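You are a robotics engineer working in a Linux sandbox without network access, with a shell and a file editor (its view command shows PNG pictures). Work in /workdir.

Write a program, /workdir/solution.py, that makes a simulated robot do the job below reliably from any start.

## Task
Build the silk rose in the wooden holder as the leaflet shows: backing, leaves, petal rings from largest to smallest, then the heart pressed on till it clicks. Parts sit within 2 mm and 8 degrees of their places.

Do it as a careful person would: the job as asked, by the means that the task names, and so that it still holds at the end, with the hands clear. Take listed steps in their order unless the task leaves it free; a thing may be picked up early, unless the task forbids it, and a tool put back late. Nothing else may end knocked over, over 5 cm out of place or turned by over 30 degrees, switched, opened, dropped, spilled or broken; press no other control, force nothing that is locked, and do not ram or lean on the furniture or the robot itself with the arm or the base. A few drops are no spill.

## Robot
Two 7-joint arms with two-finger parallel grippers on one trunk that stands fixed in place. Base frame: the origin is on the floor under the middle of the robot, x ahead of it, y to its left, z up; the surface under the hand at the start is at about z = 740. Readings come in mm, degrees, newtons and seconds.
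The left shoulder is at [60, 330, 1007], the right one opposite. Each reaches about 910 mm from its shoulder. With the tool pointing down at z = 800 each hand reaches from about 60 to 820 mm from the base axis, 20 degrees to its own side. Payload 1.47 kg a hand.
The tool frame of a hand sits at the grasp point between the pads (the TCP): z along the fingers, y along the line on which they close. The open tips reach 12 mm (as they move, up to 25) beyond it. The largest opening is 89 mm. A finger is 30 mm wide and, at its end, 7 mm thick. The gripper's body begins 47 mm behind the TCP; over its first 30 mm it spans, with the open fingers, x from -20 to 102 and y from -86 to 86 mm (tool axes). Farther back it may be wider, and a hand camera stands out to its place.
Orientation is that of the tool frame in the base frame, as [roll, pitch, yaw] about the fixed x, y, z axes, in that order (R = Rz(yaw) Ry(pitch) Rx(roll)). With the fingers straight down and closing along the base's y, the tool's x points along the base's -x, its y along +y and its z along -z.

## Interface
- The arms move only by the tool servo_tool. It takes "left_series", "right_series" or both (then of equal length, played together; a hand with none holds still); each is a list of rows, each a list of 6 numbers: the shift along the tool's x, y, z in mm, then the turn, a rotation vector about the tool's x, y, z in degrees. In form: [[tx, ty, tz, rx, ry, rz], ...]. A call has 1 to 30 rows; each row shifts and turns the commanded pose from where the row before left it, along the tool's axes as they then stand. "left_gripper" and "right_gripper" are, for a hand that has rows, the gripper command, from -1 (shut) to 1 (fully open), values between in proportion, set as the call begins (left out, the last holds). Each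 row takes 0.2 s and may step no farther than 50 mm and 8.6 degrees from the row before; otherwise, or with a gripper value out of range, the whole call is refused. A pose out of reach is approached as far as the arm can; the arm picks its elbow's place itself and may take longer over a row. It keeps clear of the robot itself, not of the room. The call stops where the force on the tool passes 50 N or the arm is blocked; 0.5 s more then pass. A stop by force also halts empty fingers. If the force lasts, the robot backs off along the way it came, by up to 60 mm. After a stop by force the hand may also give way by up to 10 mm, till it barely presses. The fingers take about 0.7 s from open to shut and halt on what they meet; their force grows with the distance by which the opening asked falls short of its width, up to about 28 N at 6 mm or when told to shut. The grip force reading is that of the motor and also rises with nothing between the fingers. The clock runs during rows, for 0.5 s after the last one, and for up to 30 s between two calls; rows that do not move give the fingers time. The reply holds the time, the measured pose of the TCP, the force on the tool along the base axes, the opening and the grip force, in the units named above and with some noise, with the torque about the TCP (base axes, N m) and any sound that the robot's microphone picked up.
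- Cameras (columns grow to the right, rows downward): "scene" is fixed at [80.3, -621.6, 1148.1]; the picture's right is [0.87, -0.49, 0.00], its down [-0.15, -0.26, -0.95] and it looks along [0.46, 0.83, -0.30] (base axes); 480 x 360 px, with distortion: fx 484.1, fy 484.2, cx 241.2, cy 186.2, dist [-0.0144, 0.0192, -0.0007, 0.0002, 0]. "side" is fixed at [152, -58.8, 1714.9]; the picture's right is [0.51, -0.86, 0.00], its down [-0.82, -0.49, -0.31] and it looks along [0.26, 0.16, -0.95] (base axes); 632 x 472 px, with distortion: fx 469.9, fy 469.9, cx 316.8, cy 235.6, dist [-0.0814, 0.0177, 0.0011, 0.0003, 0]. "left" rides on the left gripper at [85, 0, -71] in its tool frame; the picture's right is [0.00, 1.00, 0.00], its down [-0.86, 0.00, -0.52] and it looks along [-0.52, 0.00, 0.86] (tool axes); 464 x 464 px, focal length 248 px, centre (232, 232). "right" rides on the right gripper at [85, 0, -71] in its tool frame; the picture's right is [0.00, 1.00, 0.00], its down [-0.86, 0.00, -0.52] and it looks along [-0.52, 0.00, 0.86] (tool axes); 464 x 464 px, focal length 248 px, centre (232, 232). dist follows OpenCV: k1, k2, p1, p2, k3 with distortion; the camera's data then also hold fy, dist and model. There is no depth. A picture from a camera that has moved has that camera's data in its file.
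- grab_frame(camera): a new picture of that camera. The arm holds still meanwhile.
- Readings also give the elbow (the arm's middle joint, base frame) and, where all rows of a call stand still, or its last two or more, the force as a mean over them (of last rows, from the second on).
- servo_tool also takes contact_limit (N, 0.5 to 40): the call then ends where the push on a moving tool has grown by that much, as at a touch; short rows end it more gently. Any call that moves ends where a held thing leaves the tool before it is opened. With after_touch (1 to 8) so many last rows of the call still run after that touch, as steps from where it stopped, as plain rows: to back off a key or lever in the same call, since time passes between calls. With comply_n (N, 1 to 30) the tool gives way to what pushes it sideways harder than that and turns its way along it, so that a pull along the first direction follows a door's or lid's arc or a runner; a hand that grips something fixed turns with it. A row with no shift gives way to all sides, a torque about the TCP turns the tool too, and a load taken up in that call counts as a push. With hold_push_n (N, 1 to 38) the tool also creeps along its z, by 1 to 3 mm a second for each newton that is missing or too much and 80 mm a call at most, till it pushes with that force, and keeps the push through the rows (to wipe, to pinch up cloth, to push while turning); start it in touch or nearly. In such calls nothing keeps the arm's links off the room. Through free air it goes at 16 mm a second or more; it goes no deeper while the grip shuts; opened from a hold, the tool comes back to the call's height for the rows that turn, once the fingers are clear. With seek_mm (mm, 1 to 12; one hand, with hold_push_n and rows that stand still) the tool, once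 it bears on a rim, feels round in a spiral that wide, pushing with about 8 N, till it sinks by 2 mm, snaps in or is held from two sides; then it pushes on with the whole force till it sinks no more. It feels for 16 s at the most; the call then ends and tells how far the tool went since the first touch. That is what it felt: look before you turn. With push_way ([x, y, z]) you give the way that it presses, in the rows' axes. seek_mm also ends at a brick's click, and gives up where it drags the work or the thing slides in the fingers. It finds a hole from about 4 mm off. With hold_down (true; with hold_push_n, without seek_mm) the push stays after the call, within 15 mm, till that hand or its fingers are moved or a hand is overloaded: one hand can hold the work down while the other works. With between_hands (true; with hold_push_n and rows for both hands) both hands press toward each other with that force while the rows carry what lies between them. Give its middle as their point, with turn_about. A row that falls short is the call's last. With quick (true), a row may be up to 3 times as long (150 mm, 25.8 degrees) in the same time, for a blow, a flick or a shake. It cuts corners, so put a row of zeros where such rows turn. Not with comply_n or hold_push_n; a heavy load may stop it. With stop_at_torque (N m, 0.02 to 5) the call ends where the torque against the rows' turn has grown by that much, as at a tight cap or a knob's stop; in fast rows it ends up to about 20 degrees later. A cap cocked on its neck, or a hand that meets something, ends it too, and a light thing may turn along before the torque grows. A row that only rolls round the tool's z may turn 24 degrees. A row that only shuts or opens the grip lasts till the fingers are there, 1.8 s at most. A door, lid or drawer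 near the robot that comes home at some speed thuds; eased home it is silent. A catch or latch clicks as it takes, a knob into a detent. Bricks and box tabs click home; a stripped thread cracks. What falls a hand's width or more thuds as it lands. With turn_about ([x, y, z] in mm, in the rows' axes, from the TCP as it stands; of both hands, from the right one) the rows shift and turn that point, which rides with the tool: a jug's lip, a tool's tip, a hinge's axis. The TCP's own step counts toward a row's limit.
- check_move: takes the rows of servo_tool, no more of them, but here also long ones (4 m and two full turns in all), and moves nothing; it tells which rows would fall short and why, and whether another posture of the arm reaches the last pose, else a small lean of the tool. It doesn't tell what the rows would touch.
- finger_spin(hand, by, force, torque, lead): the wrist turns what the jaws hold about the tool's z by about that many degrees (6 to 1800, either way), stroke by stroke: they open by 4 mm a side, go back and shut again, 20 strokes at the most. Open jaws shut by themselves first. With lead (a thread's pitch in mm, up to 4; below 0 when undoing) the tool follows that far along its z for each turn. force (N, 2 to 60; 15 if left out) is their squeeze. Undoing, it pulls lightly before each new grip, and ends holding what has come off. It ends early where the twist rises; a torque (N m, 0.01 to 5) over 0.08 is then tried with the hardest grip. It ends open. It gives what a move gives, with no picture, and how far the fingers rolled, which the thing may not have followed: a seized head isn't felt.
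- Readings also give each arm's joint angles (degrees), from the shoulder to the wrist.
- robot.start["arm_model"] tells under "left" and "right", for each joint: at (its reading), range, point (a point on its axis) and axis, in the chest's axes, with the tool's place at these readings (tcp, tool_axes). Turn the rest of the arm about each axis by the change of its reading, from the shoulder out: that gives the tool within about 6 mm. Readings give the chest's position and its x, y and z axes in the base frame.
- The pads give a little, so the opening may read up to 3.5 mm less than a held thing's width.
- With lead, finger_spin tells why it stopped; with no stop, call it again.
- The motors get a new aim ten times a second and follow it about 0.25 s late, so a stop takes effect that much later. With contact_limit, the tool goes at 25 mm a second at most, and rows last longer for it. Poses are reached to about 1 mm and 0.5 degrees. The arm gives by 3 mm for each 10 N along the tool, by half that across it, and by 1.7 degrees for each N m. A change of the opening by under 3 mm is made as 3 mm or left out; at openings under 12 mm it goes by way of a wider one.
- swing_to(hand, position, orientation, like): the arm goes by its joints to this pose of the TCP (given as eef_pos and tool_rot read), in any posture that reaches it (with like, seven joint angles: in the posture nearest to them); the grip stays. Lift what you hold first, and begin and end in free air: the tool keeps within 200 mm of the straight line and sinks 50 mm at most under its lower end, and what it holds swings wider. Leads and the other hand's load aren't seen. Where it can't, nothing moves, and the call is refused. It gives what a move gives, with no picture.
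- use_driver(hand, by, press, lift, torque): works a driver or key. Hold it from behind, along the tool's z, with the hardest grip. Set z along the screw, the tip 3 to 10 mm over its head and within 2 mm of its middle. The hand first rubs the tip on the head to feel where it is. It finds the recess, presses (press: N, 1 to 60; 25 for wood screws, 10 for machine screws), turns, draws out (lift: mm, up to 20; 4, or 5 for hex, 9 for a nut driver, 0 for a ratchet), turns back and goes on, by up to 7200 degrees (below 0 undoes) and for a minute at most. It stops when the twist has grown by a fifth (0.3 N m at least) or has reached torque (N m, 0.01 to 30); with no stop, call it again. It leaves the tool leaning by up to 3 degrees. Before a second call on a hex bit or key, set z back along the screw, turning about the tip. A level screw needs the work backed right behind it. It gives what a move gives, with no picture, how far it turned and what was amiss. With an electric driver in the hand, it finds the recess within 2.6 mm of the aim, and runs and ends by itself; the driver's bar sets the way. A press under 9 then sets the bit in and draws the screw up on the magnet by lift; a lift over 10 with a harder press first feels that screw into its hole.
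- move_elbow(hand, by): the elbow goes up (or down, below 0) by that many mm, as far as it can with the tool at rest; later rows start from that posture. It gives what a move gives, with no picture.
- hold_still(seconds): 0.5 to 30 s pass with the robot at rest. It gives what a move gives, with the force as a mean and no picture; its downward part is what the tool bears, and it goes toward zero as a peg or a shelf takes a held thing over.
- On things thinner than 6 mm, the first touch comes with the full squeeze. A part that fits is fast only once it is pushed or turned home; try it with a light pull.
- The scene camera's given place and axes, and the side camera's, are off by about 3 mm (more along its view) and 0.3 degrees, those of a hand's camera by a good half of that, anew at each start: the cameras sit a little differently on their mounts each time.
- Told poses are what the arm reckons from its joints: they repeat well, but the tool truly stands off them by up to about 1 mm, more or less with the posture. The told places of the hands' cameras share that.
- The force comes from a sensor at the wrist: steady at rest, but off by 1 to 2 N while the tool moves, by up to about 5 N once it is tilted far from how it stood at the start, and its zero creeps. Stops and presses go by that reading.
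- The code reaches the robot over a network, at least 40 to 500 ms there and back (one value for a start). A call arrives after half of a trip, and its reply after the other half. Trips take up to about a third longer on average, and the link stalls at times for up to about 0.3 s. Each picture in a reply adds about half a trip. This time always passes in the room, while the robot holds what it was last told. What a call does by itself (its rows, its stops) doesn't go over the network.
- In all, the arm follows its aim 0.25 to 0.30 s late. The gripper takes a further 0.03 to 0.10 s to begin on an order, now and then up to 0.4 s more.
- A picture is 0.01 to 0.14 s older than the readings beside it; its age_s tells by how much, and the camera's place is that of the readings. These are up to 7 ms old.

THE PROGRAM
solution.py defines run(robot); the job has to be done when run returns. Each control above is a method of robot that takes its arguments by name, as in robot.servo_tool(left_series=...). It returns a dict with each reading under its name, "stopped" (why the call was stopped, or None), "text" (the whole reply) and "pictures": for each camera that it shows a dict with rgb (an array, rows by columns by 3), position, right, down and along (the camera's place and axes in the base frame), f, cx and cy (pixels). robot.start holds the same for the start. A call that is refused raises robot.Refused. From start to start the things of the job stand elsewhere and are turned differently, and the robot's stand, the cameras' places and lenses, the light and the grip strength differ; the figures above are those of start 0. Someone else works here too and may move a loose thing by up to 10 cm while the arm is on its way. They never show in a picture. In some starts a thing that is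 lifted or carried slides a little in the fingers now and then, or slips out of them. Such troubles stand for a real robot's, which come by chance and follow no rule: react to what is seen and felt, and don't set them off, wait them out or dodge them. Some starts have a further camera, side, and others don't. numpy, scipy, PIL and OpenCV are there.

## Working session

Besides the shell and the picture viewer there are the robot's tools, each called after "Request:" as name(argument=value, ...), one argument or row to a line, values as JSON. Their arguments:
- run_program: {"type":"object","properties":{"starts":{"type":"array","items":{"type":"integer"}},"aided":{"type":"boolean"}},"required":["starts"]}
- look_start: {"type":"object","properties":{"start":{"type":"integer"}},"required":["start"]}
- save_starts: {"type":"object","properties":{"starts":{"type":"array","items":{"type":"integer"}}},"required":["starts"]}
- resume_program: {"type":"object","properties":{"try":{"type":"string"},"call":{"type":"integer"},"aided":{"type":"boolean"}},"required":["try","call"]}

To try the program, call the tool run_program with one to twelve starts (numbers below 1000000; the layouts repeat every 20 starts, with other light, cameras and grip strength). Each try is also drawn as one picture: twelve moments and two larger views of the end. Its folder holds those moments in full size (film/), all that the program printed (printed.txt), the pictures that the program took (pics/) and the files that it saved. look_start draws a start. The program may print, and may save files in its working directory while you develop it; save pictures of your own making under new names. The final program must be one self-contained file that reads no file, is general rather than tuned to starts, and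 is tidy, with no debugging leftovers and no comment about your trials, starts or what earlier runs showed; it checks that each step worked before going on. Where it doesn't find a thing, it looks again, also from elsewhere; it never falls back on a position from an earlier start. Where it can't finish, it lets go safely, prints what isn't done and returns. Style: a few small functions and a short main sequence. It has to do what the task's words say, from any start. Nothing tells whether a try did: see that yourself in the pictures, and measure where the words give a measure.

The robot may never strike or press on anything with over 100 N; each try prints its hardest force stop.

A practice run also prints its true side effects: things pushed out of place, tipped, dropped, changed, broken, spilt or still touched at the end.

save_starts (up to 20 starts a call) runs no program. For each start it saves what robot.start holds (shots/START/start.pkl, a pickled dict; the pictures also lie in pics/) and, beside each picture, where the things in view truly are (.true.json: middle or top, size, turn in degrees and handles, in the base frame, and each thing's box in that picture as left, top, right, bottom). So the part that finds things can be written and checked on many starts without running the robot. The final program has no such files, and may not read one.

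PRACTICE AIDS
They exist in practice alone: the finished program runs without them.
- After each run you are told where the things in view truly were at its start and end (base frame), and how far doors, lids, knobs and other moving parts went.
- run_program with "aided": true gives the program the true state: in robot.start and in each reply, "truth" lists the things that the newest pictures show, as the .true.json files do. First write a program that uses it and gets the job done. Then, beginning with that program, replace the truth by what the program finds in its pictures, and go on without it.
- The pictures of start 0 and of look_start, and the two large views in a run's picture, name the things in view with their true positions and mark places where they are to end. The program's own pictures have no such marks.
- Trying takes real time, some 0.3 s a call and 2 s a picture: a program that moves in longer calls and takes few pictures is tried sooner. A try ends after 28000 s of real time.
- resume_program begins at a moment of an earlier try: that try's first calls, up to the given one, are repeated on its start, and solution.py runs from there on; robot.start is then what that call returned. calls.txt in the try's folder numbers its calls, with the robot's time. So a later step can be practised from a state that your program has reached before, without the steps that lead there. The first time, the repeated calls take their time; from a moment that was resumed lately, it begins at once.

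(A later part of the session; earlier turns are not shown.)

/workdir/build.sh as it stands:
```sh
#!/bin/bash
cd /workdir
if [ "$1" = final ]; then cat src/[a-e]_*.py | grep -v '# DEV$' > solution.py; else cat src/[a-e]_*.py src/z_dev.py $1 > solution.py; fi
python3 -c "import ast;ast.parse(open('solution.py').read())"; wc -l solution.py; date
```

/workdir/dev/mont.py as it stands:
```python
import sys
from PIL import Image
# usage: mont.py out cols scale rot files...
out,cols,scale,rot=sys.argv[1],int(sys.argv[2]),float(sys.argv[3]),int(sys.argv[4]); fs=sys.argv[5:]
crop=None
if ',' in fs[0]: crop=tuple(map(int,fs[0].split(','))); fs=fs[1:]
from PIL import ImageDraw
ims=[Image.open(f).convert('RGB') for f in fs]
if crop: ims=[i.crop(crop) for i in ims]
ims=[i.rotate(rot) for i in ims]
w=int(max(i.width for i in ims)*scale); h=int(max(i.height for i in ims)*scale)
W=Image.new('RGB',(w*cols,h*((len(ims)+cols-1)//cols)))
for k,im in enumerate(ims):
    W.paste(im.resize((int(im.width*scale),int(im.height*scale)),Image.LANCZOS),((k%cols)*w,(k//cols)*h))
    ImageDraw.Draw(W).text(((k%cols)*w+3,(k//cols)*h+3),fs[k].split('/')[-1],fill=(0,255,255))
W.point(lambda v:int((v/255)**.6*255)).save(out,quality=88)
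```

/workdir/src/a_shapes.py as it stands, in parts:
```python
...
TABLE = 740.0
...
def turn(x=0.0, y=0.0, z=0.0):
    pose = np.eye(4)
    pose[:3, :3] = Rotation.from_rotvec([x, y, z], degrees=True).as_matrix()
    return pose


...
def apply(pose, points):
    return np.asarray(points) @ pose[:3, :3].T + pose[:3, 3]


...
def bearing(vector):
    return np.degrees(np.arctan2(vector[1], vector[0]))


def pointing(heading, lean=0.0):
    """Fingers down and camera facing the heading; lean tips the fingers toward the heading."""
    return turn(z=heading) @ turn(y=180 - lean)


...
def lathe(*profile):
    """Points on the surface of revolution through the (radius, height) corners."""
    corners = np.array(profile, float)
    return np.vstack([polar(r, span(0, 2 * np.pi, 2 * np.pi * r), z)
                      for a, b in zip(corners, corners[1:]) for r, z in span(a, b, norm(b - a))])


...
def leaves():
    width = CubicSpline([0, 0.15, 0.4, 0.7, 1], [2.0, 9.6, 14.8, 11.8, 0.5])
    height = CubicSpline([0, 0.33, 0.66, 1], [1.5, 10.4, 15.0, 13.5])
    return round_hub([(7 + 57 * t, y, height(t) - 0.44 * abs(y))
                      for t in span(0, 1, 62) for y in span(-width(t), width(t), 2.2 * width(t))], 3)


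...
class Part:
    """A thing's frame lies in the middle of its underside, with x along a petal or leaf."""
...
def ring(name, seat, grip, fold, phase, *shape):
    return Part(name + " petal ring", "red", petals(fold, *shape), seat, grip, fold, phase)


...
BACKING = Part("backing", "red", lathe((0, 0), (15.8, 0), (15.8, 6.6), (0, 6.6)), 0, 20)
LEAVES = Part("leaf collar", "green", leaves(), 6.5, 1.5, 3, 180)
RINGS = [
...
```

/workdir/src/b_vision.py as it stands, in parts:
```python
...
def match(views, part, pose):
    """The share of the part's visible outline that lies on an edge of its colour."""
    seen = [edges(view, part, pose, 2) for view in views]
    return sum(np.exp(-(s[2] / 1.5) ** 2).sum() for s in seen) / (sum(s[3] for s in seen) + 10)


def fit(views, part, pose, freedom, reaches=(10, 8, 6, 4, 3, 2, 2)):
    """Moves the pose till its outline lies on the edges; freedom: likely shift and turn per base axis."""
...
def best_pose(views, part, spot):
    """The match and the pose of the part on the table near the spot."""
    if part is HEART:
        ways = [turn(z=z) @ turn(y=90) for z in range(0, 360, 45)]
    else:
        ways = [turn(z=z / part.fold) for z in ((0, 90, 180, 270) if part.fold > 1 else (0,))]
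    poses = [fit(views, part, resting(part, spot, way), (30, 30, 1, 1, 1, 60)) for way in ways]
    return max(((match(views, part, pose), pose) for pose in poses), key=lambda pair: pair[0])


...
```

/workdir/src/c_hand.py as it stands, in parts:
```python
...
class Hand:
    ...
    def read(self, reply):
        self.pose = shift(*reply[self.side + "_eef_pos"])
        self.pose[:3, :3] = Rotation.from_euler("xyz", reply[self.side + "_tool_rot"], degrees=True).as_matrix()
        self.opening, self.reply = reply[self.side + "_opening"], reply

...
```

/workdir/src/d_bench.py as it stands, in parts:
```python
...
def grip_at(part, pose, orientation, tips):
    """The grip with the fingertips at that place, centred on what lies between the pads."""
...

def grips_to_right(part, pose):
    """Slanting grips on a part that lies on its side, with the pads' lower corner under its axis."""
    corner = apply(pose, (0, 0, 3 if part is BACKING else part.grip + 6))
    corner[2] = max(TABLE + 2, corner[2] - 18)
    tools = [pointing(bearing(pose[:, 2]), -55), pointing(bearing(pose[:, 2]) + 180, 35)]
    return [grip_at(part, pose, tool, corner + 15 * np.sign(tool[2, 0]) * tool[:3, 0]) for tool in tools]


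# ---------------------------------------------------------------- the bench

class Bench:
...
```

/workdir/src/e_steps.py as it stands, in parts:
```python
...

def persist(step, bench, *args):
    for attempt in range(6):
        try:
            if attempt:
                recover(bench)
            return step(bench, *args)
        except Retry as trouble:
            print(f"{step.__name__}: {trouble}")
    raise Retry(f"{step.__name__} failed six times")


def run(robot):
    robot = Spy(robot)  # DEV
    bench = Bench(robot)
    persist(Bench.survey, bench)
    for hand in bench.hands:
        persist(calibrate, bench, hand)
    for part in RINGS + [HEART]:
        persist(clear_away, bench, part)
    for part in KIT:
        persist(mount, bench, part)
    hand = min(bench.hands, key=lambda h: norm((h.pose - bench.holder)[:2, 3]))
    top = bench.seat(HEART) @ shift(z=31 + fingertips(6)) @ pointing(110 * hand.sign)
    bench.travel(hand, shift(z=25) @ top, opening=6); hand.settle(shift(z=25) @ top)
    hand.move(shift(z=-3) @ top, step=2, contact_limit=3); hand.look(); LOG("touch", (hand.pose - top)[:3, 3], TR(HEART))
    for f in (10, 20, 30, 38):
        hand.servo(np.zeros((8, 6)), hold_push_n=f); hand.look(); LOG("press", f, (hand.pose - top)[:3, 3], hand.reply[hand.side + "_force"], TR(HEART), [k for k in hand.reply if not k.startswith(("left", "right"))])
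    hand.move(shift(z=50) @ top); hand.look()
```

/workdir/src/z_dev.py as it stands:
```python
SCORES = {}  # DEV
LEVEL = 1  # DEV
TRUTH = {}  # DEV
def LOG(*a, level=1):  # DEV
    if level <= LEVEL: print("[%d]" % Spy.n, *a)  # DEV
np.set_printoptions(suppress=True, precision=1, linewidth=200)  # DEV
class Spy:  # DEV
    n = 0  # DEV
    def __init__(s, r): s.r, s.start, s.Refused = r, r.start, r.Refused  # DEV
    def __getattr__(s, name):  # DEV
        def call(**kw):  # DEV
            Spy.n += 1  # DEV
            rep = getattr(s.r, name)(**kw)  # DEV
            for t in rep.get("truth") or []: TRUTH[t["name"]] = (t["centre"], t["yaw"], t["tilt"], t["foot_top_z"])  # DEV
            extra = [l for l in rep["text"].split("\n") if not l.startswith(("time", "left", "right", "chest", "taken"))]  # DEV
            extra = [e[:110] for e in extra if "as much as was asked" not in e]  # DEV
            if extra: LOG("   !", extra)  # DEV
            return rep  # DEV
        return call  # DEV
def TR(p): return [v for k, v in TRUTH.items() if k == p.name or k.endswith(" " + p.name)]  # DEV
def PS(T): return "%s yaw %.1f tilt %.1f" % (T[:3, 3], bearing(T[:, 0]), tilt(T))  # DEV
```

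View /workdir/v/a.jpg

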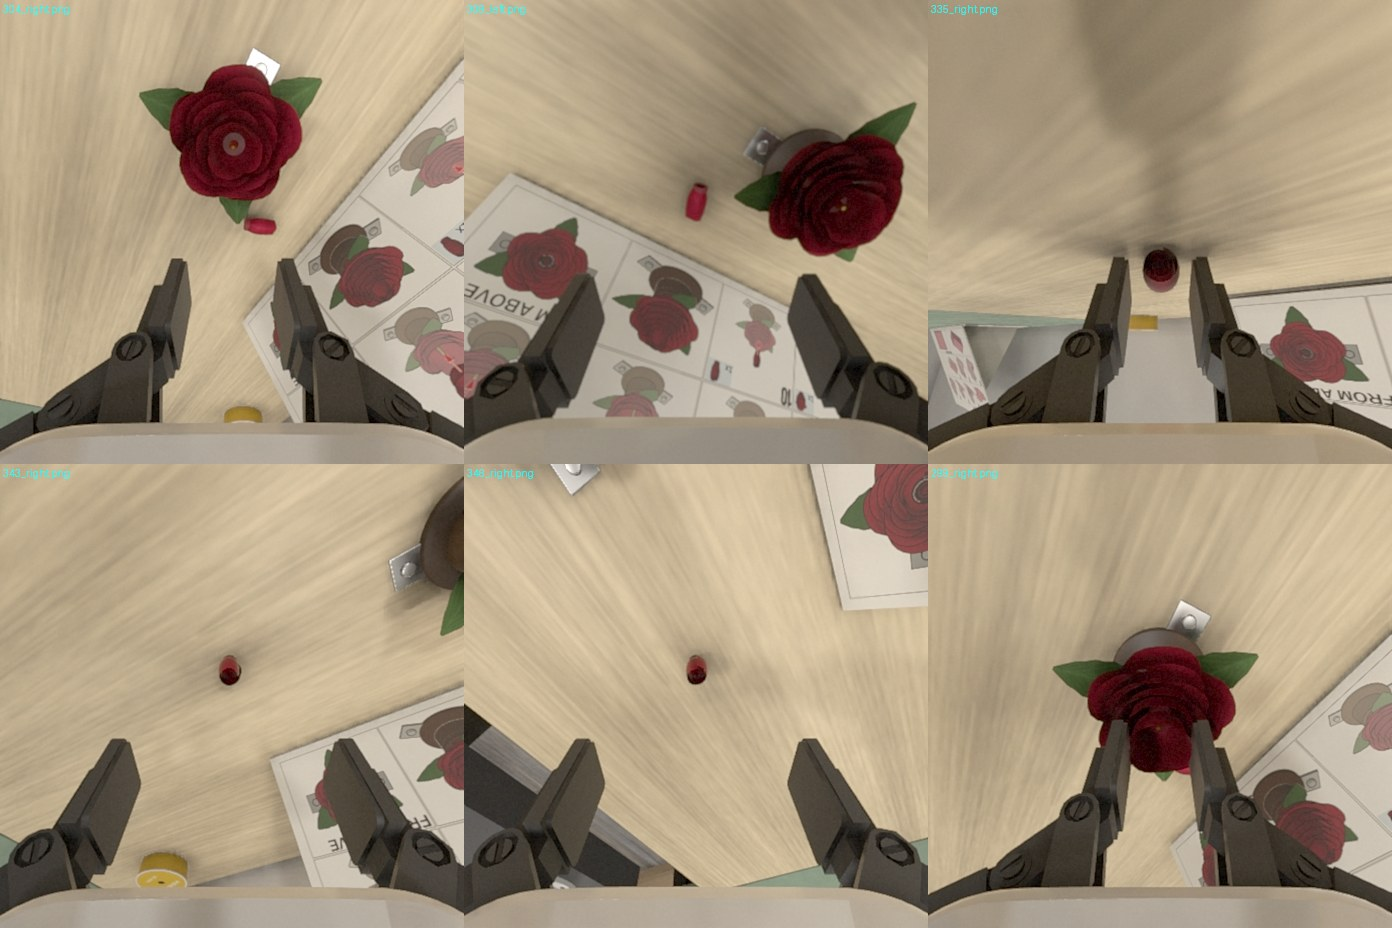

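```bash
cd /workdir && python3 - <<'E'
import re
def sub(f,a,b,n=1):
    s=open(f).read(); assert s.count(a)>=1,(f,a); open(f,'w').write(s.replace(a,b) if n==0 else s.replace(a,b,n))
A='src/a_shapes.py'
s=open(A).read()
i=s.index('LEAVES = Part'); j=s.index('KIT = ')
s=s[:i]+'''LEAVES = Part("leaf collar", "green", leaves(), 8, 1.5, 3, 180)
RINGS = [
    ring("largest", 11, 8, 5, -33, (22.4, 32.7, 38.6, 43.5), (3.2, 10.3, 14.5, 17.9), (0.25, 0.01, 0.05)),
    ring("large", 14, 11, 5, 26, (21.8, 27.6, 29.7, 37.2), (5.1, 10.8, 16.9, 21.1), (0.11, 0.15, -0.10)),
    ring("medium", 17, 14, 5, 11, (21.8, 25.6, 26.8, 31.5), (7.6, 15.0, 19.5, 23.7), (0.02, 0.25, -0.05)),
    ring("smallish", 20, 17, 4, -38, (19.2, 20.9, 22.0, 26.6), (9.7, 15.5, 20.6, 26.0), (0.07, 0.15, -0.07)),
    ring("small", 23, 18, 4, 20, (14.0, 16.9, 18.2, 21.4), (7.4, 14.4, 20.4, 26.8), (0.10, 0.04, 0.03)),
    ring("smallest", 26, 18, 3, 18, (6.7, 12.4, 13.0, 16.0), (1.4, 12.0, 19.5, 25.3), (0.05, 0.13, -0.12)),
]
HEART = Part("heart", "red", lathe((0, 0), (5.9, 0), (6.1, 4.5), (7.7, 9), (8.4, 14), (8.3, 20), (6.9, 29.5),
                                   (0, 29.5)), 29, 20)
'''+s[j:]
open(A,'w').write(s)
B='src/b_vision.py'
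sub(B,'''        ways = [turn(z=z) @ turn(y=90) for z in range(0, 360, 45)]
''','''        ways = [turn()] + [turn(z=z) @ turn(y=90) for z in range(0, 360, 45)]
''')
sub(B,'''    return max(((match(views, part, pose), pose) for pose in poses), key=lambda pair: pair[0])
''','''    if part is HEART: LOG("   heart", [(round(bearing(p[:, 2])), round(match(views, part, p), 2).item()) for p in poses], level=1 if len(views) == 2 else 2)  # DEV
    pose = fit(views, part, max(poses, key=lambda pose: match(views, part, pose)), (30, 30, 1, 1, 1, 60), (6, 4, 3, 2, 2))
    return match(views, part, pose), pose
''')
D='src/d_bench.py'
s=open(D).read()
i=s.index('def grips_to_right'); j=s.index('# ---------------------------------------------------------------- the bench')
s=s[:i]+'''def grips_to_right(part, pose):
    """Slanting grips on a lying part that keep the pads off the table before and after a quarter turn."""
    waist, grips = apply(pose, (0, 0, min(part.grip, 17.5))), []
    for tool in (pointing(bearing(pose[:, 2]), -55), pointing(bearing(pose[:, 2]) + 180, 35)):
        edge = tool[:3, 0] * np.sign(tool[2, 0])
        grips.append(grip_at(part, pose, tool, waist + edge * max(0, 15 - (waist[2] - TABLE - 2) / edge[2])))
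    return grips


'''+s[j:]
open(D,'w').write(s)
E
cat >> src/z_dev.py <<'E'
def SAVE(bench):  # DEV
    import pickle  # DEV
    pickle.dump(dict(holder=bench.holder, centre=bench.centre, leaflet=bench.leaflet, spots=bench.spots, loose={p.name: a for p, a in bench.loose.items()}, built=[p.name for p in bench.built], hands=[(h.gain, h.mount) for h in bench.hands]), open("state_%d.pkl" % Spy.n, "wb"))  # DEV
E
python3 - <<'E'
f='/workdir/src/e_steps.py'
s=open(f).read()
s=s.replace('''def persist(step, bench, *args):
''','''def persist(step, bench, *args):
    SAVE(bench)  # DEV
''')
s=s.replace('''    hand = min(bench.hands, key=lambda h: norm((h.pose - bench.holder)[:2, 3]))
''','''    SAVE(bench)
    hand = min(bench.hands, key=lambda h: norm((h.pose - bench.holder)[:2, 3]))
''')
s=s.replace("for attempt in range(6):","for attempt in range(4):")
open(f,'w').write(s)
E
./build.sh
```

```text
882 solution.py
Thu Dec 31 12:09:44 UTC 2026
```

Request:
run_program(
  starts=[0,1,2,3],
  aided=true,
)

```text
start 0: the program ran to its end; ended at 651 s after 362 calls; force stops 0; side effects: none; picture: runs/009_start0/film.png
truly, at the start (base frame, mm): brooch backing middle [581.0, 116.0, 760.0], turned -103.0 degrees; leaf collar middle [398.0, 362.0, 747.0], turned 36.0 degrees; largest petal ring middle [517.0, -104.0, 750.0], turned -103.0 degrees; large petal ring middle [540.0, 285.0, 752.0], turned 175.0 degrees; medium petal ring middle [428.0, 69.0, 753.0], turned 155.0 degrees; smallish petal ring middle [578.0, 391.0, 754.0], turned 70.0 degrees; small petal ring middle [348.0, -31.0, 754.0], turned -145.0 degrees; smallest petal ring middle [414.0, -26.0, 753.0], turned -165.0 degrees; rose heart middle [580.0, 34.0, 750.0], turned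 18.0 degrees; leaflet middle [736.0, 99.0, 873.0], turned -91.0 degrees
truly, at the end (base frame, mm): brooch backing middle [516.0, 100.0, 785.0], turned -106.0 degrees; leaf collar middle [525.0, 87.0, 780.0], turned 32.0 degrees; largest petal ring middle [516.0, 101.0, 785.0], turned -91.0 degrees; large petal ring middle [516.0, 101.0, 791.0], turned -161.0 degrees; medium petal ring middle [517.0, 100.0, 795.0], turned 129.0 degrees; smallish petal ring middle [516.0, 99.0, 799.0], turned 98.0 degrees; small petal ring middle [516.0, 100.0, 802.0], turned -91.0 degrees; smallest petal ring middle [516.0, 100.0, 805.0], turned 152.0 degrees; rose heart middle [516.0, 97.0, 811.0], turned 23.0 degrees; leaflet middle [736.0, 99.0, 873.0], turned -91.0 degrees; brown stock box middle [762.0, 550.0, 769.0], turned -91.0 degrees
   0.1 -32.4] [502.9 -63.5 785.8] 230.0 [67.0, 34.0, -35.2, 93.6, 22.2, 59.4, 42.6]
mount: the left hand did not arrive: stopped in row 16 (left hand): the held thing left the tool; the commanded pose is now the measured one
[302] survey missing [] low 0.90
[302] holder [517.2 100.3 740. ] yaw 0.0 tilt 0.0 leaflet [[ 636.7 -109.7  740. ]
 [ 799.2  308.3 1001. ]] 345
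[306]    heart [(-72, 0.32), (74, 0.86), (74, 0.86), (74, 0.86), (74, 0.86), (-110, 0.72), (-107, 0.73), (-106, 0.72), (-105, 0.73)]
[306] heart [ 487.  -161.7  749.2] yaw -68.1 tilt 90.1 0.87 moved 1 [([492.0, -147.0, 750.0], -20.0, 92, [735.0, 765.0])]
[309]   there? 25 [-0.1  0.1  0.4] 0.55
[311]   there? 0 [ 0.5  1.4 -0.1] 0.27
[312]   grip right head -106 room 32 width 17.7 19.5
[315]   laid [ 477.2 -168.8  739.8] yaw 70.0 tilt 0.2 head -110 -0.2
[321]    heart [(121, 0.86), (-8, 0.24), (41, 0.23), (75, 0.29), (157, 0.31), (166, 0.3), (-137, 0.28), (-119, 0.27), (-26, 0.26)]
[321] heart [ 475.9 -167.6  739.7] yaw 1.3 tilt 0.2 0.87 moved 2 [([476.0, -168.0, 756.0], 32.0, 0, [740.0, 772.0])]
[325]   there? 25 [ 0.4 -0.1  0.1] 0.71
[327]   there? 0 [ 0.3 -0.4  0.2] 0.63
[328]   grip right head -119 room 79 width 17.5 19.5
[331]   held [-0.1 -0.4  0.7] yaw 0.4 tilt 0.4 0.63 19.5 [474.5  27.3 822.9] yaw 0.5 tilt 0.5 [([474.0, 27.0, 838.0], 31.0, 0, [822.0, 854.0])]
[331]   post area 70
[331]   aim [-0.1 -0.7]
[340]   lowered [ 0.5 -0.   3.2] entry 10.5 [-0.2, 0.2, 0.5]
[341]     [([517.0, 99.0, 813.0], 30.0, 1, [797.0, 829.0])]
[346]     after [([517.0, 99.0, 813.0], 31.0, 0, [797.0, 829.0])]
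[352] touch [-0.7 -0.7  2.9] [([516.0, 99.0, 813.0], 30.0, 1, [797.0, 829.0])]
[354] press 10 [1.1 1.5 1.2] [-0.6, 0.9, 10.8] [([518.0, 101.0, 811.0], 29.0, 6, [794.0, 829.0])] ['stopped', 'text', 'time', 'chest position', 'chest axes', 'truth', 'pictures']
[356] press 20 [4.6 2.1 1. ] [1.9, -0.5, 18.8] [([520.0, 101.0, 811.0], 25.0, 16, [792.0, 829.0])] ['stopped', 'text', 'time', 'chest position', 'chest axes', 'truth', 'pictures']
[358] press 30 [5.1 2.8 1. ] [-3.2, -2.7, 29.7] [([521.0, 101.0, 811.0], 25.0, 17, [792.0, 830.0])] ['stopped', 'text', 'time', 'chest position', 'chest axes', 'truth', 'pictures']
[360] press 38 [6.6 4.5 1.2] [-3.6, -3.2, 38.1] [([522.0, 102.0, 811.0], 25.0, 19, [793.0, 830.0])] ['stopped', 'text', 'time', 'chest position', 'chest axes', 'truth', 'pictures']
[361]    ! ['stopped in row 2 (right hand): the held thing left the tool; the commanded pose is now the measured one']

start 1: the program ran to its end; ended at 507 s after 348 calls; force stops 0; side effects: none; picture: runs/009_start1/film.png
truly, at the start (base frame, mm): brooch backing middle [599.0, 121.0, 760.0], turned 177.0 degrees; leaf collar middle [420.0, 317.0, 747.0], turned -77.0 degrees; largest petal ring middle [545.0, -334.0, 750.0], turned -51.0 degrees; large petal ring middle [415.0, 89.0, 752.0], turned 132.0 degrees; medium petal ring middle [428.0, -261.0, 753.0], turned 93.0 degrees; smallish petal ring middle [634.0, 311.0, 754.0], turned -115.0 degrees; small petal ring middle [584.0, -86.0, 754.0], turned 23.0 degrees; smallest petal ring middle [353.0, -75.0, 753.0], turned -53.0 degrees; rose heart middle [571.0, 60.0, 750.0], turned -151.0 degrees; leaflet middle [746.0, 10.0, 873.0], turned -89.0 degrees
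truly, at the end (base frame, mm): brooch backing middle [517.0, 1.0, 785.0], turned 175.0 degrees; leaf collar middle [502.0, 0.0, 780.0], turned -88.0 degrees; largest petal ring middle [516.0, 0.0, 785.0], turned -17.0 degrees; large petal ring middle [517.0, 1.0, 791.0], turned 127.0 degrees; medium petal ring middle [517.0, 0.0, 795.0], turned 127.0 degrees; smallish petal ring middle [517.0, 1.0, 799.0], turned -88.0 degrees; small petal ring middle [516.0, 0.0, 802.0], turned 2.0 degrees; smallest petal ring middle [516.0, 0.0, 805.0], turned -88.0 degrees; rose heart middle [517.0, 1.0, 812.0], turned -86.0 degrees; leaflet middle [746.0, 10.0, 873.0], turned -89.0 degrees; large yellow ribbon reel middle [762.0, -450.0, 753.0], turned -70.0 degrees
, [737.0, 763.0])]
[284]   there? 25 [ 0.2 -0.   0. ] 0.53
[286]   there? 0 [-0.2  0.9 -0. ] 0.40
[287]   grip left head 117 room 9 width 30.5 31.9
[290]   laid [547.9 118.1 748.7] yaw 47.1 tilt 90.0 head 40 0.3
[296]    heart [(-138, 0.38), (-48, 0.76), (44, 0.26), (130, 0.88), (130, 0.88), (130, 0.87), (-176, 0.15), (-50, 0.77), (-48, 0.77)]
[296] heart [549.4 116.7 748.7] yaw -50.6 tilt 90.1 0.88 moved 2 [([538.0, 129.0, 750.0], -148.0, 92, [737.0, 763.0])]
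[299]   there? 25 [-0.  -0.2  0.1] 0.85
[301]   there? 0 [-0.1 -0.1  0.3] 0.78
[302]   grip left head 130 room 40 width 17.7 19.5
[305]   laid [559.  169.3 739.4] yaw 109.9 tilt 0.4 head 110 -0.5
[311]    heart [(44, 0.86), (19, 0.24), (35, 0.37), (107, 0.3), (132, 0.26), (-162, 0.3), (-145, 0.37), (-78, 0.32), (-42, 0.22)]
[311]    heart [(-68, 0.03), (1, 0.03), (45, 0.02), (90, 0.0), (147, 0.28), (171, 0.04), (-135, 0.02), (-90, 0.0), (-45, 0.0)]
[311] heart [561.1 167.  739.5] yaw 4.5 tilt 0.2 0.87 moved 3 [([559.0, 168.0, 756.0], -84.0, 0, [740.0, 772.0])]
[314]   there? 25 [ 0.3 -0.2  0. ] 0.73
[316]   there? 0 [ 0.1 -0.2  0.1] 0.77
[317]   grip left head 124 room 38 width 17.5 19.5
[320]   held [ 0.2 -0.3 -0.2] yaw 0.2 tilt 0.5 0.81 19.5 [476.   73.5 823.3] yaw 0.0 tilt 0.5 [([474.0, 75.0, 840.0], -88.0, 0, [823.0, 856.0])]
[320]   post area 85
[320]   aim [ 0.9 -0.2]
[328]   lowered [ 0.9 -0.4  3.2] entry 10.5 [-0.2, 0.5, 0.1]
[329]     [([518.0, 0.0, 814.0], -88.0, 0, [798.0, 830.0])]
[334]     after [([518.0, 0.0, 813.0], -88.0, 0, [797.0, 829.0])]
[338] touch [ 0.8 -0.4  2.9] [([518.0, 0.0, 813.0], -87.0, 0, [797.0, 829.0])]
[339]    ! ['heard: snap']
[340] press 10 [ 1.6 -1.7  1.4] [-2.4, 1.7, 9.8] [([519.0, -1.0, 812.0], -86.0, 2, [795.0, 828.0])] ['stopped', 'text', 'time', 'chest position', 'chest axes', 'heard', 'truth', 'pictures']
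[342] press 20 [ 2.6 -2.5  2.5] [-3.5, 2.2, 19.0] [([520.0, -1.0, 812.0], -86.0, 4, [795.0, 829.0])] ['stopped', 'text', 'time', 'chest position', 'chest axes', 'truth', 'pictures']
[344] press 30 [ 5.1 -5.1  2.7] [-4.4, 2.1, 29.6] [([522.0, -3.0, 812.0], -86.0, 7, [795.0, 830.0])] ['stopped', 'text', 'time', 'chest position', 'chest axes', 'truth', 'pictures']
[346] press 38 [ 7.9 -6.3  3.1] [-3.8, 1.8, 38.4] [([525.0, -4.0, 813.0], -87.0, 11, [794.0, 831.0])] ['stopped', 'text', 'time', 'chest position', 'chest axes', 'truth', 'pictures']
[347]    ! ['stopped in row 2 (left hand): the held thing left the tool; the commanded pose is now the measured one']

start 2: the program crashed; ended at 544 s after 135 calls; force stops 0; side effects: none; picture: runs/009_start2/film.png
truly, at the start (base frame, mm): brooch backing middle [337.0, 117.0, 760.0], turned -171.0 degrees; leaf collar middle [433.0, 331.0, 747.0], turned 21.0 degrees; largest petal ring middle [624.0, -265.0, 750.0], turned -124.0 degrees; large petal ring middle [558.0, 177.0, 752.0], turned -11.0 degrees; medium petal ring middle [507.0, -171.0, 753.0], turned -120.0 degrees; smallish petal ring middle [591.0, 305.0, 754.0], turned -81.0 degrees; small petal ring middle [357.0, -79.0, 754.0], turned 34.0 degrees; smallest petal ring middle [397.0, 24.0, 753.0], turned -151.0 degrees; rose heart middle [466.0, 211.0, 750.0], turned -42.0 degrees; leaflet middle [741.0, 50.0, 873.0], turned -90.0 degrees; large yellow ribbon reel middle [762.0, -400.0, 753.0], turned -70.0 degrees
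truly, at the end (base frame, mm): brooch backing middle [334.0, 106.0, 749.0], turned 173.0 degrees; leaf collar middle [433.0, 331.0, 747.0], turned 21.0 degrees; largest petal ring middle [624.0, -265.0, 750.0], turned -124.0 degrees; large petal ring middle [558.0, 177.0, 752.0], turned -11.0 degrees; medium petal ring middle [507.0, -171.0, 753.0], turned -120.0 degrees; smallish petal ring middle [591.0, 305.0, 754.0], turned -81.0 degrees; small petal ring middle [357.0, -79.0, 754.0], turned 34.0 degrees; smallest petal ring middle [397.0, 24.0, 753.0], turned -151.0 degrees; rose heart middle [466.0, 211.0, 750.0], turned -42.0 degrees; brown stock box middle [762.0, 500.0, 769.0], turned -91.0 degrees
[11] survey missing [] low 0.73
[11] holder [518.3  49.3 740. ] yaw 0.0 tilt 0.0 leaflet [[ 649.9 -162.7  740. ]
 [ 799.3  261.3 1001. ]] 380
[20] cal left [-1.8  0.8  1.4] [516.8  50.9 740. ] yaw 0.0 tilt 0.0 0.79
[30] cal right [ 1.  -0.6  2.7] [517.9  50.1 740. ] yaw 0.0 tilt 0.0 0.91
[36] backing [336.6 117.9 740. ] yaw 0.6 tilt 0.1 0.88 moved 1 [([337.0, 117.0, 760.0], -171.0, 0, [740.0, 779.0])]
[39]   there? 25 [-0.1 -0.2  0.2] 0.86
[41]   there? 0 [-0.1 -0.2  0.2] 0.60
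[42]   grip left head 121 room 70 width 5.4 4.7
[44]    ! ['heard: thud', 'stopped in row 6 (left hand): the held thing left the tool; the commanded pose is now the measured one']
[44] short [ 26.6 -49.6  -0.1] [ 0.2 -0.1  0.1] [475.1 123.6 868. ] 120.17135851410012 [12.2, -2.3, 17.9, 137.1, 1.3, 45.0, -30.6]
mount: the left hand did not arrive: stopped in row 6 (left hand): the held thing left the tool; the commanded pose is now the measured one
[55] survey missing ['backing'] low 0.70
[65] survey missing ['backing'] low 0.71
[75] survey missing ['backing'] low 0.75
[75] holder [517.9  50.1 740. ] yaw 0.0 tilt 0.0 leaflet [[ 646.8 -161.9  740. ]
 [ 796.3  264.1 1001. ]] 380
mount: the backing was not found
[85] survey missing ['backing'] low 0.64
[95] survey missing ['backing'] low 0.68
[105] survey missing ['backing'] low 0.75
[105] holder [517.9  50.1 740. ] yaw 0.0 tilt 0.0 leaflet [[ 646.8 -161.9  740. ]
 [ 796.4  264.1 1001. ]] 380
mount: the backing was not found
[115] survey missing ['backing'] low 0.65
[125] survey missing ['backing'] low 0.68
[135] survey missing ['backing'] low 0.73
[135] holder [517.9  50.1 740. ] yaw 0.0 tilt 0.0 leaflet [[ 646.7 -161.9  740. ]
 [ 796.   264.1 1001. ]] 380
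mount: the backing was not found
Traceback (most recent call last):
  File "solution.py", line 850, in run
    persist(mount, bench, part)
    ~~~~~~~^^^^^^^^^^^^^^^^^^^^
  File "solution.py", line 838, in persist
    raise Retry(f"{step.__name__} failed six times")
<run_path>.Retry: mount failed six times

start 3: the program ran to its end; ended at 603 s after 376 calls; force stops 0; side effects: none; picture: runs/009_start3/film.png
truly, at the start (base frame, mm): brooch backing middle [398.0, 341.0, 760.0], turned -104.0 degrees; leaf collar middle [291.0, 359.0, 747.0], turned 167.0 degrees; largest petal ring middle [322.0, -286.0, 750.0], turned 177.0 degrees; large petal ring middle [435.0, 259.0, 752.0], turned 1.0 degrees; medium petal ring middle [346.0, 114.0, 753.0], turned 12.0 degrees; smallish petal ring middle [444.0, 108.0, 754.0], turned 17.0 degrees; small petal ring middle [469.0, 3.0, 754.0], turned 174.0 degrees; smallest petal ring middle [310.0, 24.0, 753.0], turned 25.0 degrees; rose heart middle [458.0, -56.0, 750.0], turned 26.0 degrees; leaflet middle [628.0, 58.0, 873.0], turned -94.0 degrees; brown stock box middle [662.0, 500.0, 769.0], turned -91.0 degrees; large yellow ribbon reel middle [662.0, -400.0, 753.0], turned -70.0 degrees
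truly, at the end (base frame, mm): brooch backing middle [417.0, 50.0, 785.0], turned -106.0 degrees; leaf collar middle [425.0, 63.0, 780.0], turned 152.0 degrees; largest petal ring middle [417.0, 52.0, 785.0], turned -160.0 degrees; large petal ring middle [417.0, 50.0, 791.0], turned -16.0 degrees; medium petal ring middle [417.0, 50.0, 795.0], turned 57.0 degrees; smallish petal ring middle [417.0, 50.0, 799.0], turned 3.0 degrees; small petal ring middle [417.0, 50.0, 802.0], turned -177.0 degrees; smallest petal ring middle [417.0, 50.0, 805.0], turned -86.0 degrees; rose heart middle [417.0, 50.0, 812.0], turned -117.0 degrees; leaflet middle [628.0, 58.0, 873.0], turned -94.0 degrees; brown stock box middle [662.0, 500.0, 769.0], turned -91.0 degrees
, 0.74), (26, 0.9)]
[309] heart [444.5 -63.3 748.6] yaw -145.0 tilt 90.0 0.90 moved 1 [([458.0, -56.0, 750.0], 26.0, 92, [739.0, 761.0])]
[314]   there? 25 [-0.2  0.7  0.3] 0.67
[316]   there? 0 [-0.1  1.2  0.3] 0.46
[317]   grip right head -244 room 19 width 30.5 32.0
[320]   laid [ 455.7 -148.6  749.2] yaw -81.5 tilt 90.2 head -130 0.7
[326]    heart [(-86, 0.31), (-39, 0.73), (53, 0.27), (139, 0.89), (139, 0.89), (139, 0.89), (-158, 0.25), (-42, 0.73), (-41, 0.73)]
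[326] heart [ 457.7 -148.4  748.9] yaw 53.5 tilt 90.0 0.89 moved 2 [([445.0, -138.0, 750.0], 62.0, 92, [738.0, 763.0])]
[331]   there? 25 [0.  0.6 0.4] 0.72
[333]   there? 0 [-0.4  0.8  0.2] 0.22
[334]   grip right head -41 room 30 width 17.7 19.5
[337]   laid [ 445.  -140.4  739.8] yaw 69.8 tilt 0.0 head -110 -0.2
[343]    heart [(-2, 0.83), (-9, 0.21), (51, 0.3), (73, 0.28), (143, 0.35), (163, 0.25), (-130, 0.3), (-110, 0.26), (-33, 0.28)]
[343] heart [ 445.5 -141.7  739.8] yaw -8.8 tilt 0.1 0.83 moved 1 [([444.0, -142.0, 756.0], -96.0, 0, [740.0, 772.0])]
[346]   there? 25 [0.2 0.2 0. ] 0.77
[348]   there? 0 [0.2 0.7 0.1] 0.53
[349]   grip right head -99 room 32 width 17.5 19.5
[352]   held [-0.   1.2 -0.1] yaw -0.2 tilt 0.7 0.54 19.5 [378.7 -23.6 823.5] yaw -28.0 tilt 1.0 [([377.0, -25.0, 839.0], -115.0, 0, [823.0, 856.0])]
[352]   post area 53
[352]   aim [0.6 0.5]
[356]   lowered [0.5 0.  3.1] entry 10.5 [0.2, 0.0, 1.5]
[357]     [([417.0, 50.0, 813.0], -115.0, 0, [797.0, 829.0])]
[362]     after [([417.0, 50.0, 813.0], -114.0, 0, [797.0, 829.0])]
[366] touch [0.3 0.6 3.1] [([417.0, 51.0, 813.0], -114.0, 1, [797.0, 829.0])]
[367]    ! ['heard: snap']
[368] press 10 [1.2 1.2 1.4] [-1.1, -1.1, 10.1] [([418.0, 51.0, 811.0], -115.0, 1, [795.0, 828.0])] ['stopped', 'text', 'time', 'chest position', 'chest axes', 'heard', 'truth', 'pictures']
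[370] press 20 [2.4 3.5 2.4] [-3.3, -2.9, 21.9] [([419.0, 52.0, 812.0], -116.0, 3, [795.0, 828.0])] ['stopped', 'text', 'time', 'chest position', 'chest axes', 'truth', 'pictures']
[372] press 30 [3.5 4.4 2.5] [-4.8, -3.8, 29.4] [([420.0, 53.0, 812.0], -116.0, 4, [795.0, 829.0])] ['stopped', 'text', 'time', 'chest position', 'chest axes', 'truth', 'pictures']
[374] press 38 [5.3 6.  2.6] [-3.5, -3.7, 37.0] [([422.0, 54.0, 812.0], -117.0, 7, [795.0, 830.0])] ['stopped', 'text', 'time', 'chest position', 'chest axes', 'truth', 'pictures']
[375]    ! ['stopped in row 2 (right hand): the held thing left the tool; the commanded pose is now the measured one']
```

```bash
cd /workdir && grep -hE "held|mount:|there\?.*\[ *-?[3-9]|!" runs/009_start{0,1,3}/printed.txt | cut -c1-200; ls runs/009_start0 runs/009_start2/film; cat > dev/pic.py <<'E'
import sys,glob,os
def rundir(run):
    r,_,s=str(run).partition('.')
    return glob.glob(f'/workdir/runs/{int(r):03d}_'+(f'start{s}' if s else '*'))[0]
def pics(run):
    d=rundir(run)
    calls=[int(l.split()[0]) for l in open(d+'/calls.txt') if 'grab_frame' in l]
    fs=sorted([f for f in glob.glob(d+'/pics/*.png') if not os.path.basename(f).startswith('000')],key=lambda f:int(os.path.basename(f).split('_')[0]))
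    if len(fs)!=len(calls): print('mismatch',len(fs),len(calls),file=sys.stderr); calls=calls[-len(fs):]
    return dict(zip(calls,fs))
if __name__=='__main__':
    P=pics(sys.argv[1]); print(*[P[min(P,key=lambda c:abs(c-int(k)))] for k in sys.argv[2:]])
E
python3 dev/mont.py v/a.jpg 3 1 0 $(python3 dev/pic.py 9.2 41 46 57 67) $(python3 dev/pic.py 9.0 354 360)
```

```text
[74]   held [ 0.2  0.2 -0.3] yaw 0.1 tilt 0.3 0.81 4.7 [474.4 173.9 824.1] yaw 0.3 tilt 0.6 [([474.0, 175.0, 844.0], -107.0, 0, [824.0, 864.0])]
[103]   held [-0.6 -0.9  0.2] yaw -0.7 tilt 0.7 0.79 28.9 [554.6 163.1 843. ] yaw 59.6 tilt 0.7 [([562.0, 152.0, 850.0], 30.0, 0, [843.0, 858.0])]
[131]   held [0.3 1.3 0.2] yaw 2.8 tilt 0.2 0.63 82.7 [522.5  17.5 845.2] yaw 41.6 tilt 1.2 [([521.0, 17.0, 855.0], -89.0, 1, [845.0, 866.0])]
[161]   held [-0.2 -1.8  0.8] yaw -0.2 tilt 0.4 0.69 71.2 [480.9 174.7 840.1] yaw 97.6 tilt 0.7 [([480.0, 177.0, 851.0], -162.0, 1, [839.0, 863.0])]
[185]   held [ 0.4 -0.4 -0.1] yaw -0.7 tilt 0.5 0.71 63.2 [500.1 182.1 833.5] yaw 10.5 tilt 0.3 [([500.0, 183.0, 847.0], 126.0, 1, [833.0, 860.0])]
[212]   held [-0.3 -0.9  1. ] yaw -9.2 tilt 1.1 0.78 50.4 [507.3 183.9 829.4] yaw 42.6 tilt 1.7 [([507.0, 186.0, 843.0], 84.0, 0, [829.0, 857.0])]
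[239]   held [0.4 0.  0.1] yaw 1.4 tilt 0.4 0.67 40.0 [481.6  24.  825.6] yaw 111.5 tilt 0.6 [([481.0, 23.0, 840.0], -89.0, 0, [826.0, 854.0])]
[262]   held [-0.4  0.4 -0.2] yaw -2.5 tilt 1.0 0.76 32.0 [461.4  36.2 825.5] yaw 15.5 tilt 1.3 [([460.0, 36.0, 839.0], 149.0, 0, [825.0, 852.0])]
[285]    ! ['heard: thud', 'stopped in row 16 (left hand): the held thing left the tool; the commanded pose is now the measured one']
mount: the left hand did not arrive: stopped in row 16 (left hand): the held thing left the tool; the commanded pose is now the measured one
[331]   held [-0.1 -0.4  0.7] yaw 0.4 tilt 0.4 0.63 19.5 [474.5  27.3 822.9] yaw 0.5 tilt 0.5 [([474.0, 27.0, 838.0], 31.0, 0, [822.0, 854.0])]
[361]    ! ['stopped in row 2 (right hand): the held thing left the tool; the commanded pose is now the measured one']
[60]   held [0.7 0.5 0.3] yaw -0.0 tilt 0.1 0.51 4.7 [474.8  73.5 824.1] yaw -0.1 tilt 0.5 [([474.0, 74.0, 844.0], 175.0, 1, [824.0, 864.0])]
[68]   held [ 0.1 -0.1 -0. ] yaw -0.0 tilt 0.2 0.50 4.7 [475.3  72.7 824.1] yaw -0.2 tilt 0.4 [([474.0, 73.0, 844.0], 174.0, 0, [824.0, 864.0])]
[80]   held [ 0.2 -0.3 -0.1] yaw 0.0 tilt 0.2 0.51 4.7 [475.   72.4 823.3] yaw -0.1 tilt 0.8 [([474.0, 73.0, 843.0], 174.0, 0, [823.0, 863.0])]
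[87]   held [-0.3  0.3  0.2] yaw -0.1 tilt 0.0 0.50 4.7 [475.1  73.6 824. ] yaw -0.0 tilt 0.3 [([474.0, 74.0, 844.0], 174.0, 0, [824.0, 864.0])]
[114]   held [-0.3 -0.5  0.5] yaw -1.3 tilt 0.5 0.70 28.8 [554.7  62.1 843.9] yaw 58.8 tilt 0.9 [([539.0, 63.0, 851.0], -91.0, 1, [843.0, 859.0])]
[139]   held [-0.1  0.1 -0.1] yaw 0.3 tilt 1.4 0.59 82.8 [524.2 -83.4 845.2] yaw 39.5 tilt 1.7 [([522.0, -84.0, 856.0], -19.0, 1, [846.0, 866.0])]
[165]   held [1.8 0.4 2.8] yaw -0.3 tilt 5.0 0.58 71.9 [480.3  76.3 841.6] yaw 25.7 tilt 4.8 [([479.0, 77.0, 853.0], 127.0, 4, [839.0, 868.0])]
[190]   held [-0.3  1.4  1.2] yaw 0.2 tilt 1.1 0.75 62.9 [531.8 -81.8 833.1] yaw 11.5 tilt 1.0 [([531.0, -83.0, 845.0], 127.0, 0, [832.0, 858.0])]
[214]   held [-1.6 -1.5  1.3] yaw -3.0 tilt 0.7 0.76 50.5 [507.8  82.4 831.8] yaw 48.8 tilt 1.4 [([507.0, 85.0, 845.0], -91.0, 1, [830.0, 859.0])]
[238]   held [1.1 1.4 1.3] yaw -0.6 tilt 0.4 0.76 40.3 [483.1 -75.2 827.6] yaw 19.5 tilt 0.3 [([482.0, -76.0, 841.0], 1.0, 0, [827.0, 855.0])]
[262]   held [1.5 0.1 0.6] yaw -4.1 tilt 1.3 0.76 31.6 [463.2 -63.1 825.8] yaw 14.0 tilt 2.2 [([461.0, -64.0, 839.0], -94.0, 1, [825.0, 852.0])]
[320]   held [ 0.2 -0.3 -0.2] yaw 0.2 tilt 0.5 0.81 19.5 [476.   73.5 823.3] yaw 0.0 tilt 0.5 [([474.0, 75.0, 840.0], -88.0, 0, [823.0, 856.0])]
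[339]    ! ['heard: snap']
[347]    ! ['stopped in row 2 (left hand): the held thing left the tool; the commanded pose is now the measured one']
[90]   held [ 0.3 -0.2  0.3] yaw 0.3 tilt 0.5 0.43 4.8 [373.9 122.6 823.1] yaw 2.3 tilt 0.7 [([374.0, 122.0, 843.0], -105.0, 0, [823.0, 863.0])]
[99]   held [ 0.  -0.   0.2] yaw 0.0 tilt 0.3 0.40 4.8 [373.4 122.3 824. ] yaw 2.3 tilt 1.0 [([373.0, 122.0, 844.0], -105.0, 0, [824.0, 863.0])]
[127]   held [-0.3  0.6 -0.2] yaw 0.6 tilt 0.4 0.71 28.8 [452.3 114.4 841.6] yaw 62.5 tilt 0.9 [([459.0, 127.0, 848.0], 152.0, 1, [840.0, 856.0])]
[156]   held [ 0.5 -0.9 -0.3] yaw -0.9 tilt 0.9 0.57 84.5 [427.8 -33.5 846. ] yaw 40.2 tilt 0.5 [([427.0, -32.0, 856.0], -161.0, 1, [846.0, 866.0])]
[182]   held [ 0.6 -1.2  0.8] yaw 0.3 tilt 1.0 0.71 71.0 [430.6 132.  840.2] yaw -43.7 tilt 0.8 [([430.0, 132.0, 851.0], -16.0, 1, [839.0, 863.0])]
[214]   held [ 0.2 -1.4 -0.1] yaw -0.9 tilt 0.7 0.66 61.4 [354.6 106.1 834.1] yaw 83.8 tilt 0.3 [([354.0, 105.0, 847.0], 55.0, 1, [834.0, 860.0])]
[243]   held [1.  0.5 0.7] yaw 2.3 tilt 1.2 0.71 50.6 [430.  -32.7 827.9] yaw 56.6 tilt 1.7 [([430.0, -33.0, 842.0], 3.0, 0, [828.0, 856.0])]
[269]   held [ 0.8 -0.2  0.2] yaw -1.8 tilt 1.1 0.79 40.3 [384.3 -27.4 826.7] yaw 20.0 tilt 1.2 [([383.0, -28.0, 841.0], -178.0, 0, [827.0, 855.0])]
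[294]   held [ 0.3 -1.6  0.5] yaw -2.5 tilt 0.5 0.79 31.7 [472.4 115.3 825.4] yaw -102.5 tilt 0.5 [([473.0, 115.0, 838.0], -88.0, 0, [825.0, 852.0])]
[352]   held [-0.   1.2 -0.1] yaw -0.2 tilt 0.7 0.54 19.5 [378.7 -23.6 823.5] yaw -28.0 tilt 1.0 [([377.0, -25.0, 839.0], -115.0, 0, [823.0, 856.0])]
[367]    ! ['heard: snap']
[375]    ! ['stopped in row 2 (right hand): the held thing left the tool; the commanded pose is now the measured one']
runs/009_start0:
calls.txt
film
film.png
pics
printed.txt
solution.py
state_0.pkl
state_117.pkl
state_146.pkl
state_171.pkl
state_199.pkl
state_20.pkl
state_223.pkl
state_249.pkl
state_272.pkl
state_29.pkl
state_346.pkl
state_39.pkl
state_60.pkl
state_89.pkl

runs/009_start2/film:
00_0s.png
01_19s.png
02_59s.png
03_80s.png
04_105s.png
05_130s.png
06_146s.png
07_192s.png
08_279s.png
09_335s.png
10_427s.png
11_544s.png
```

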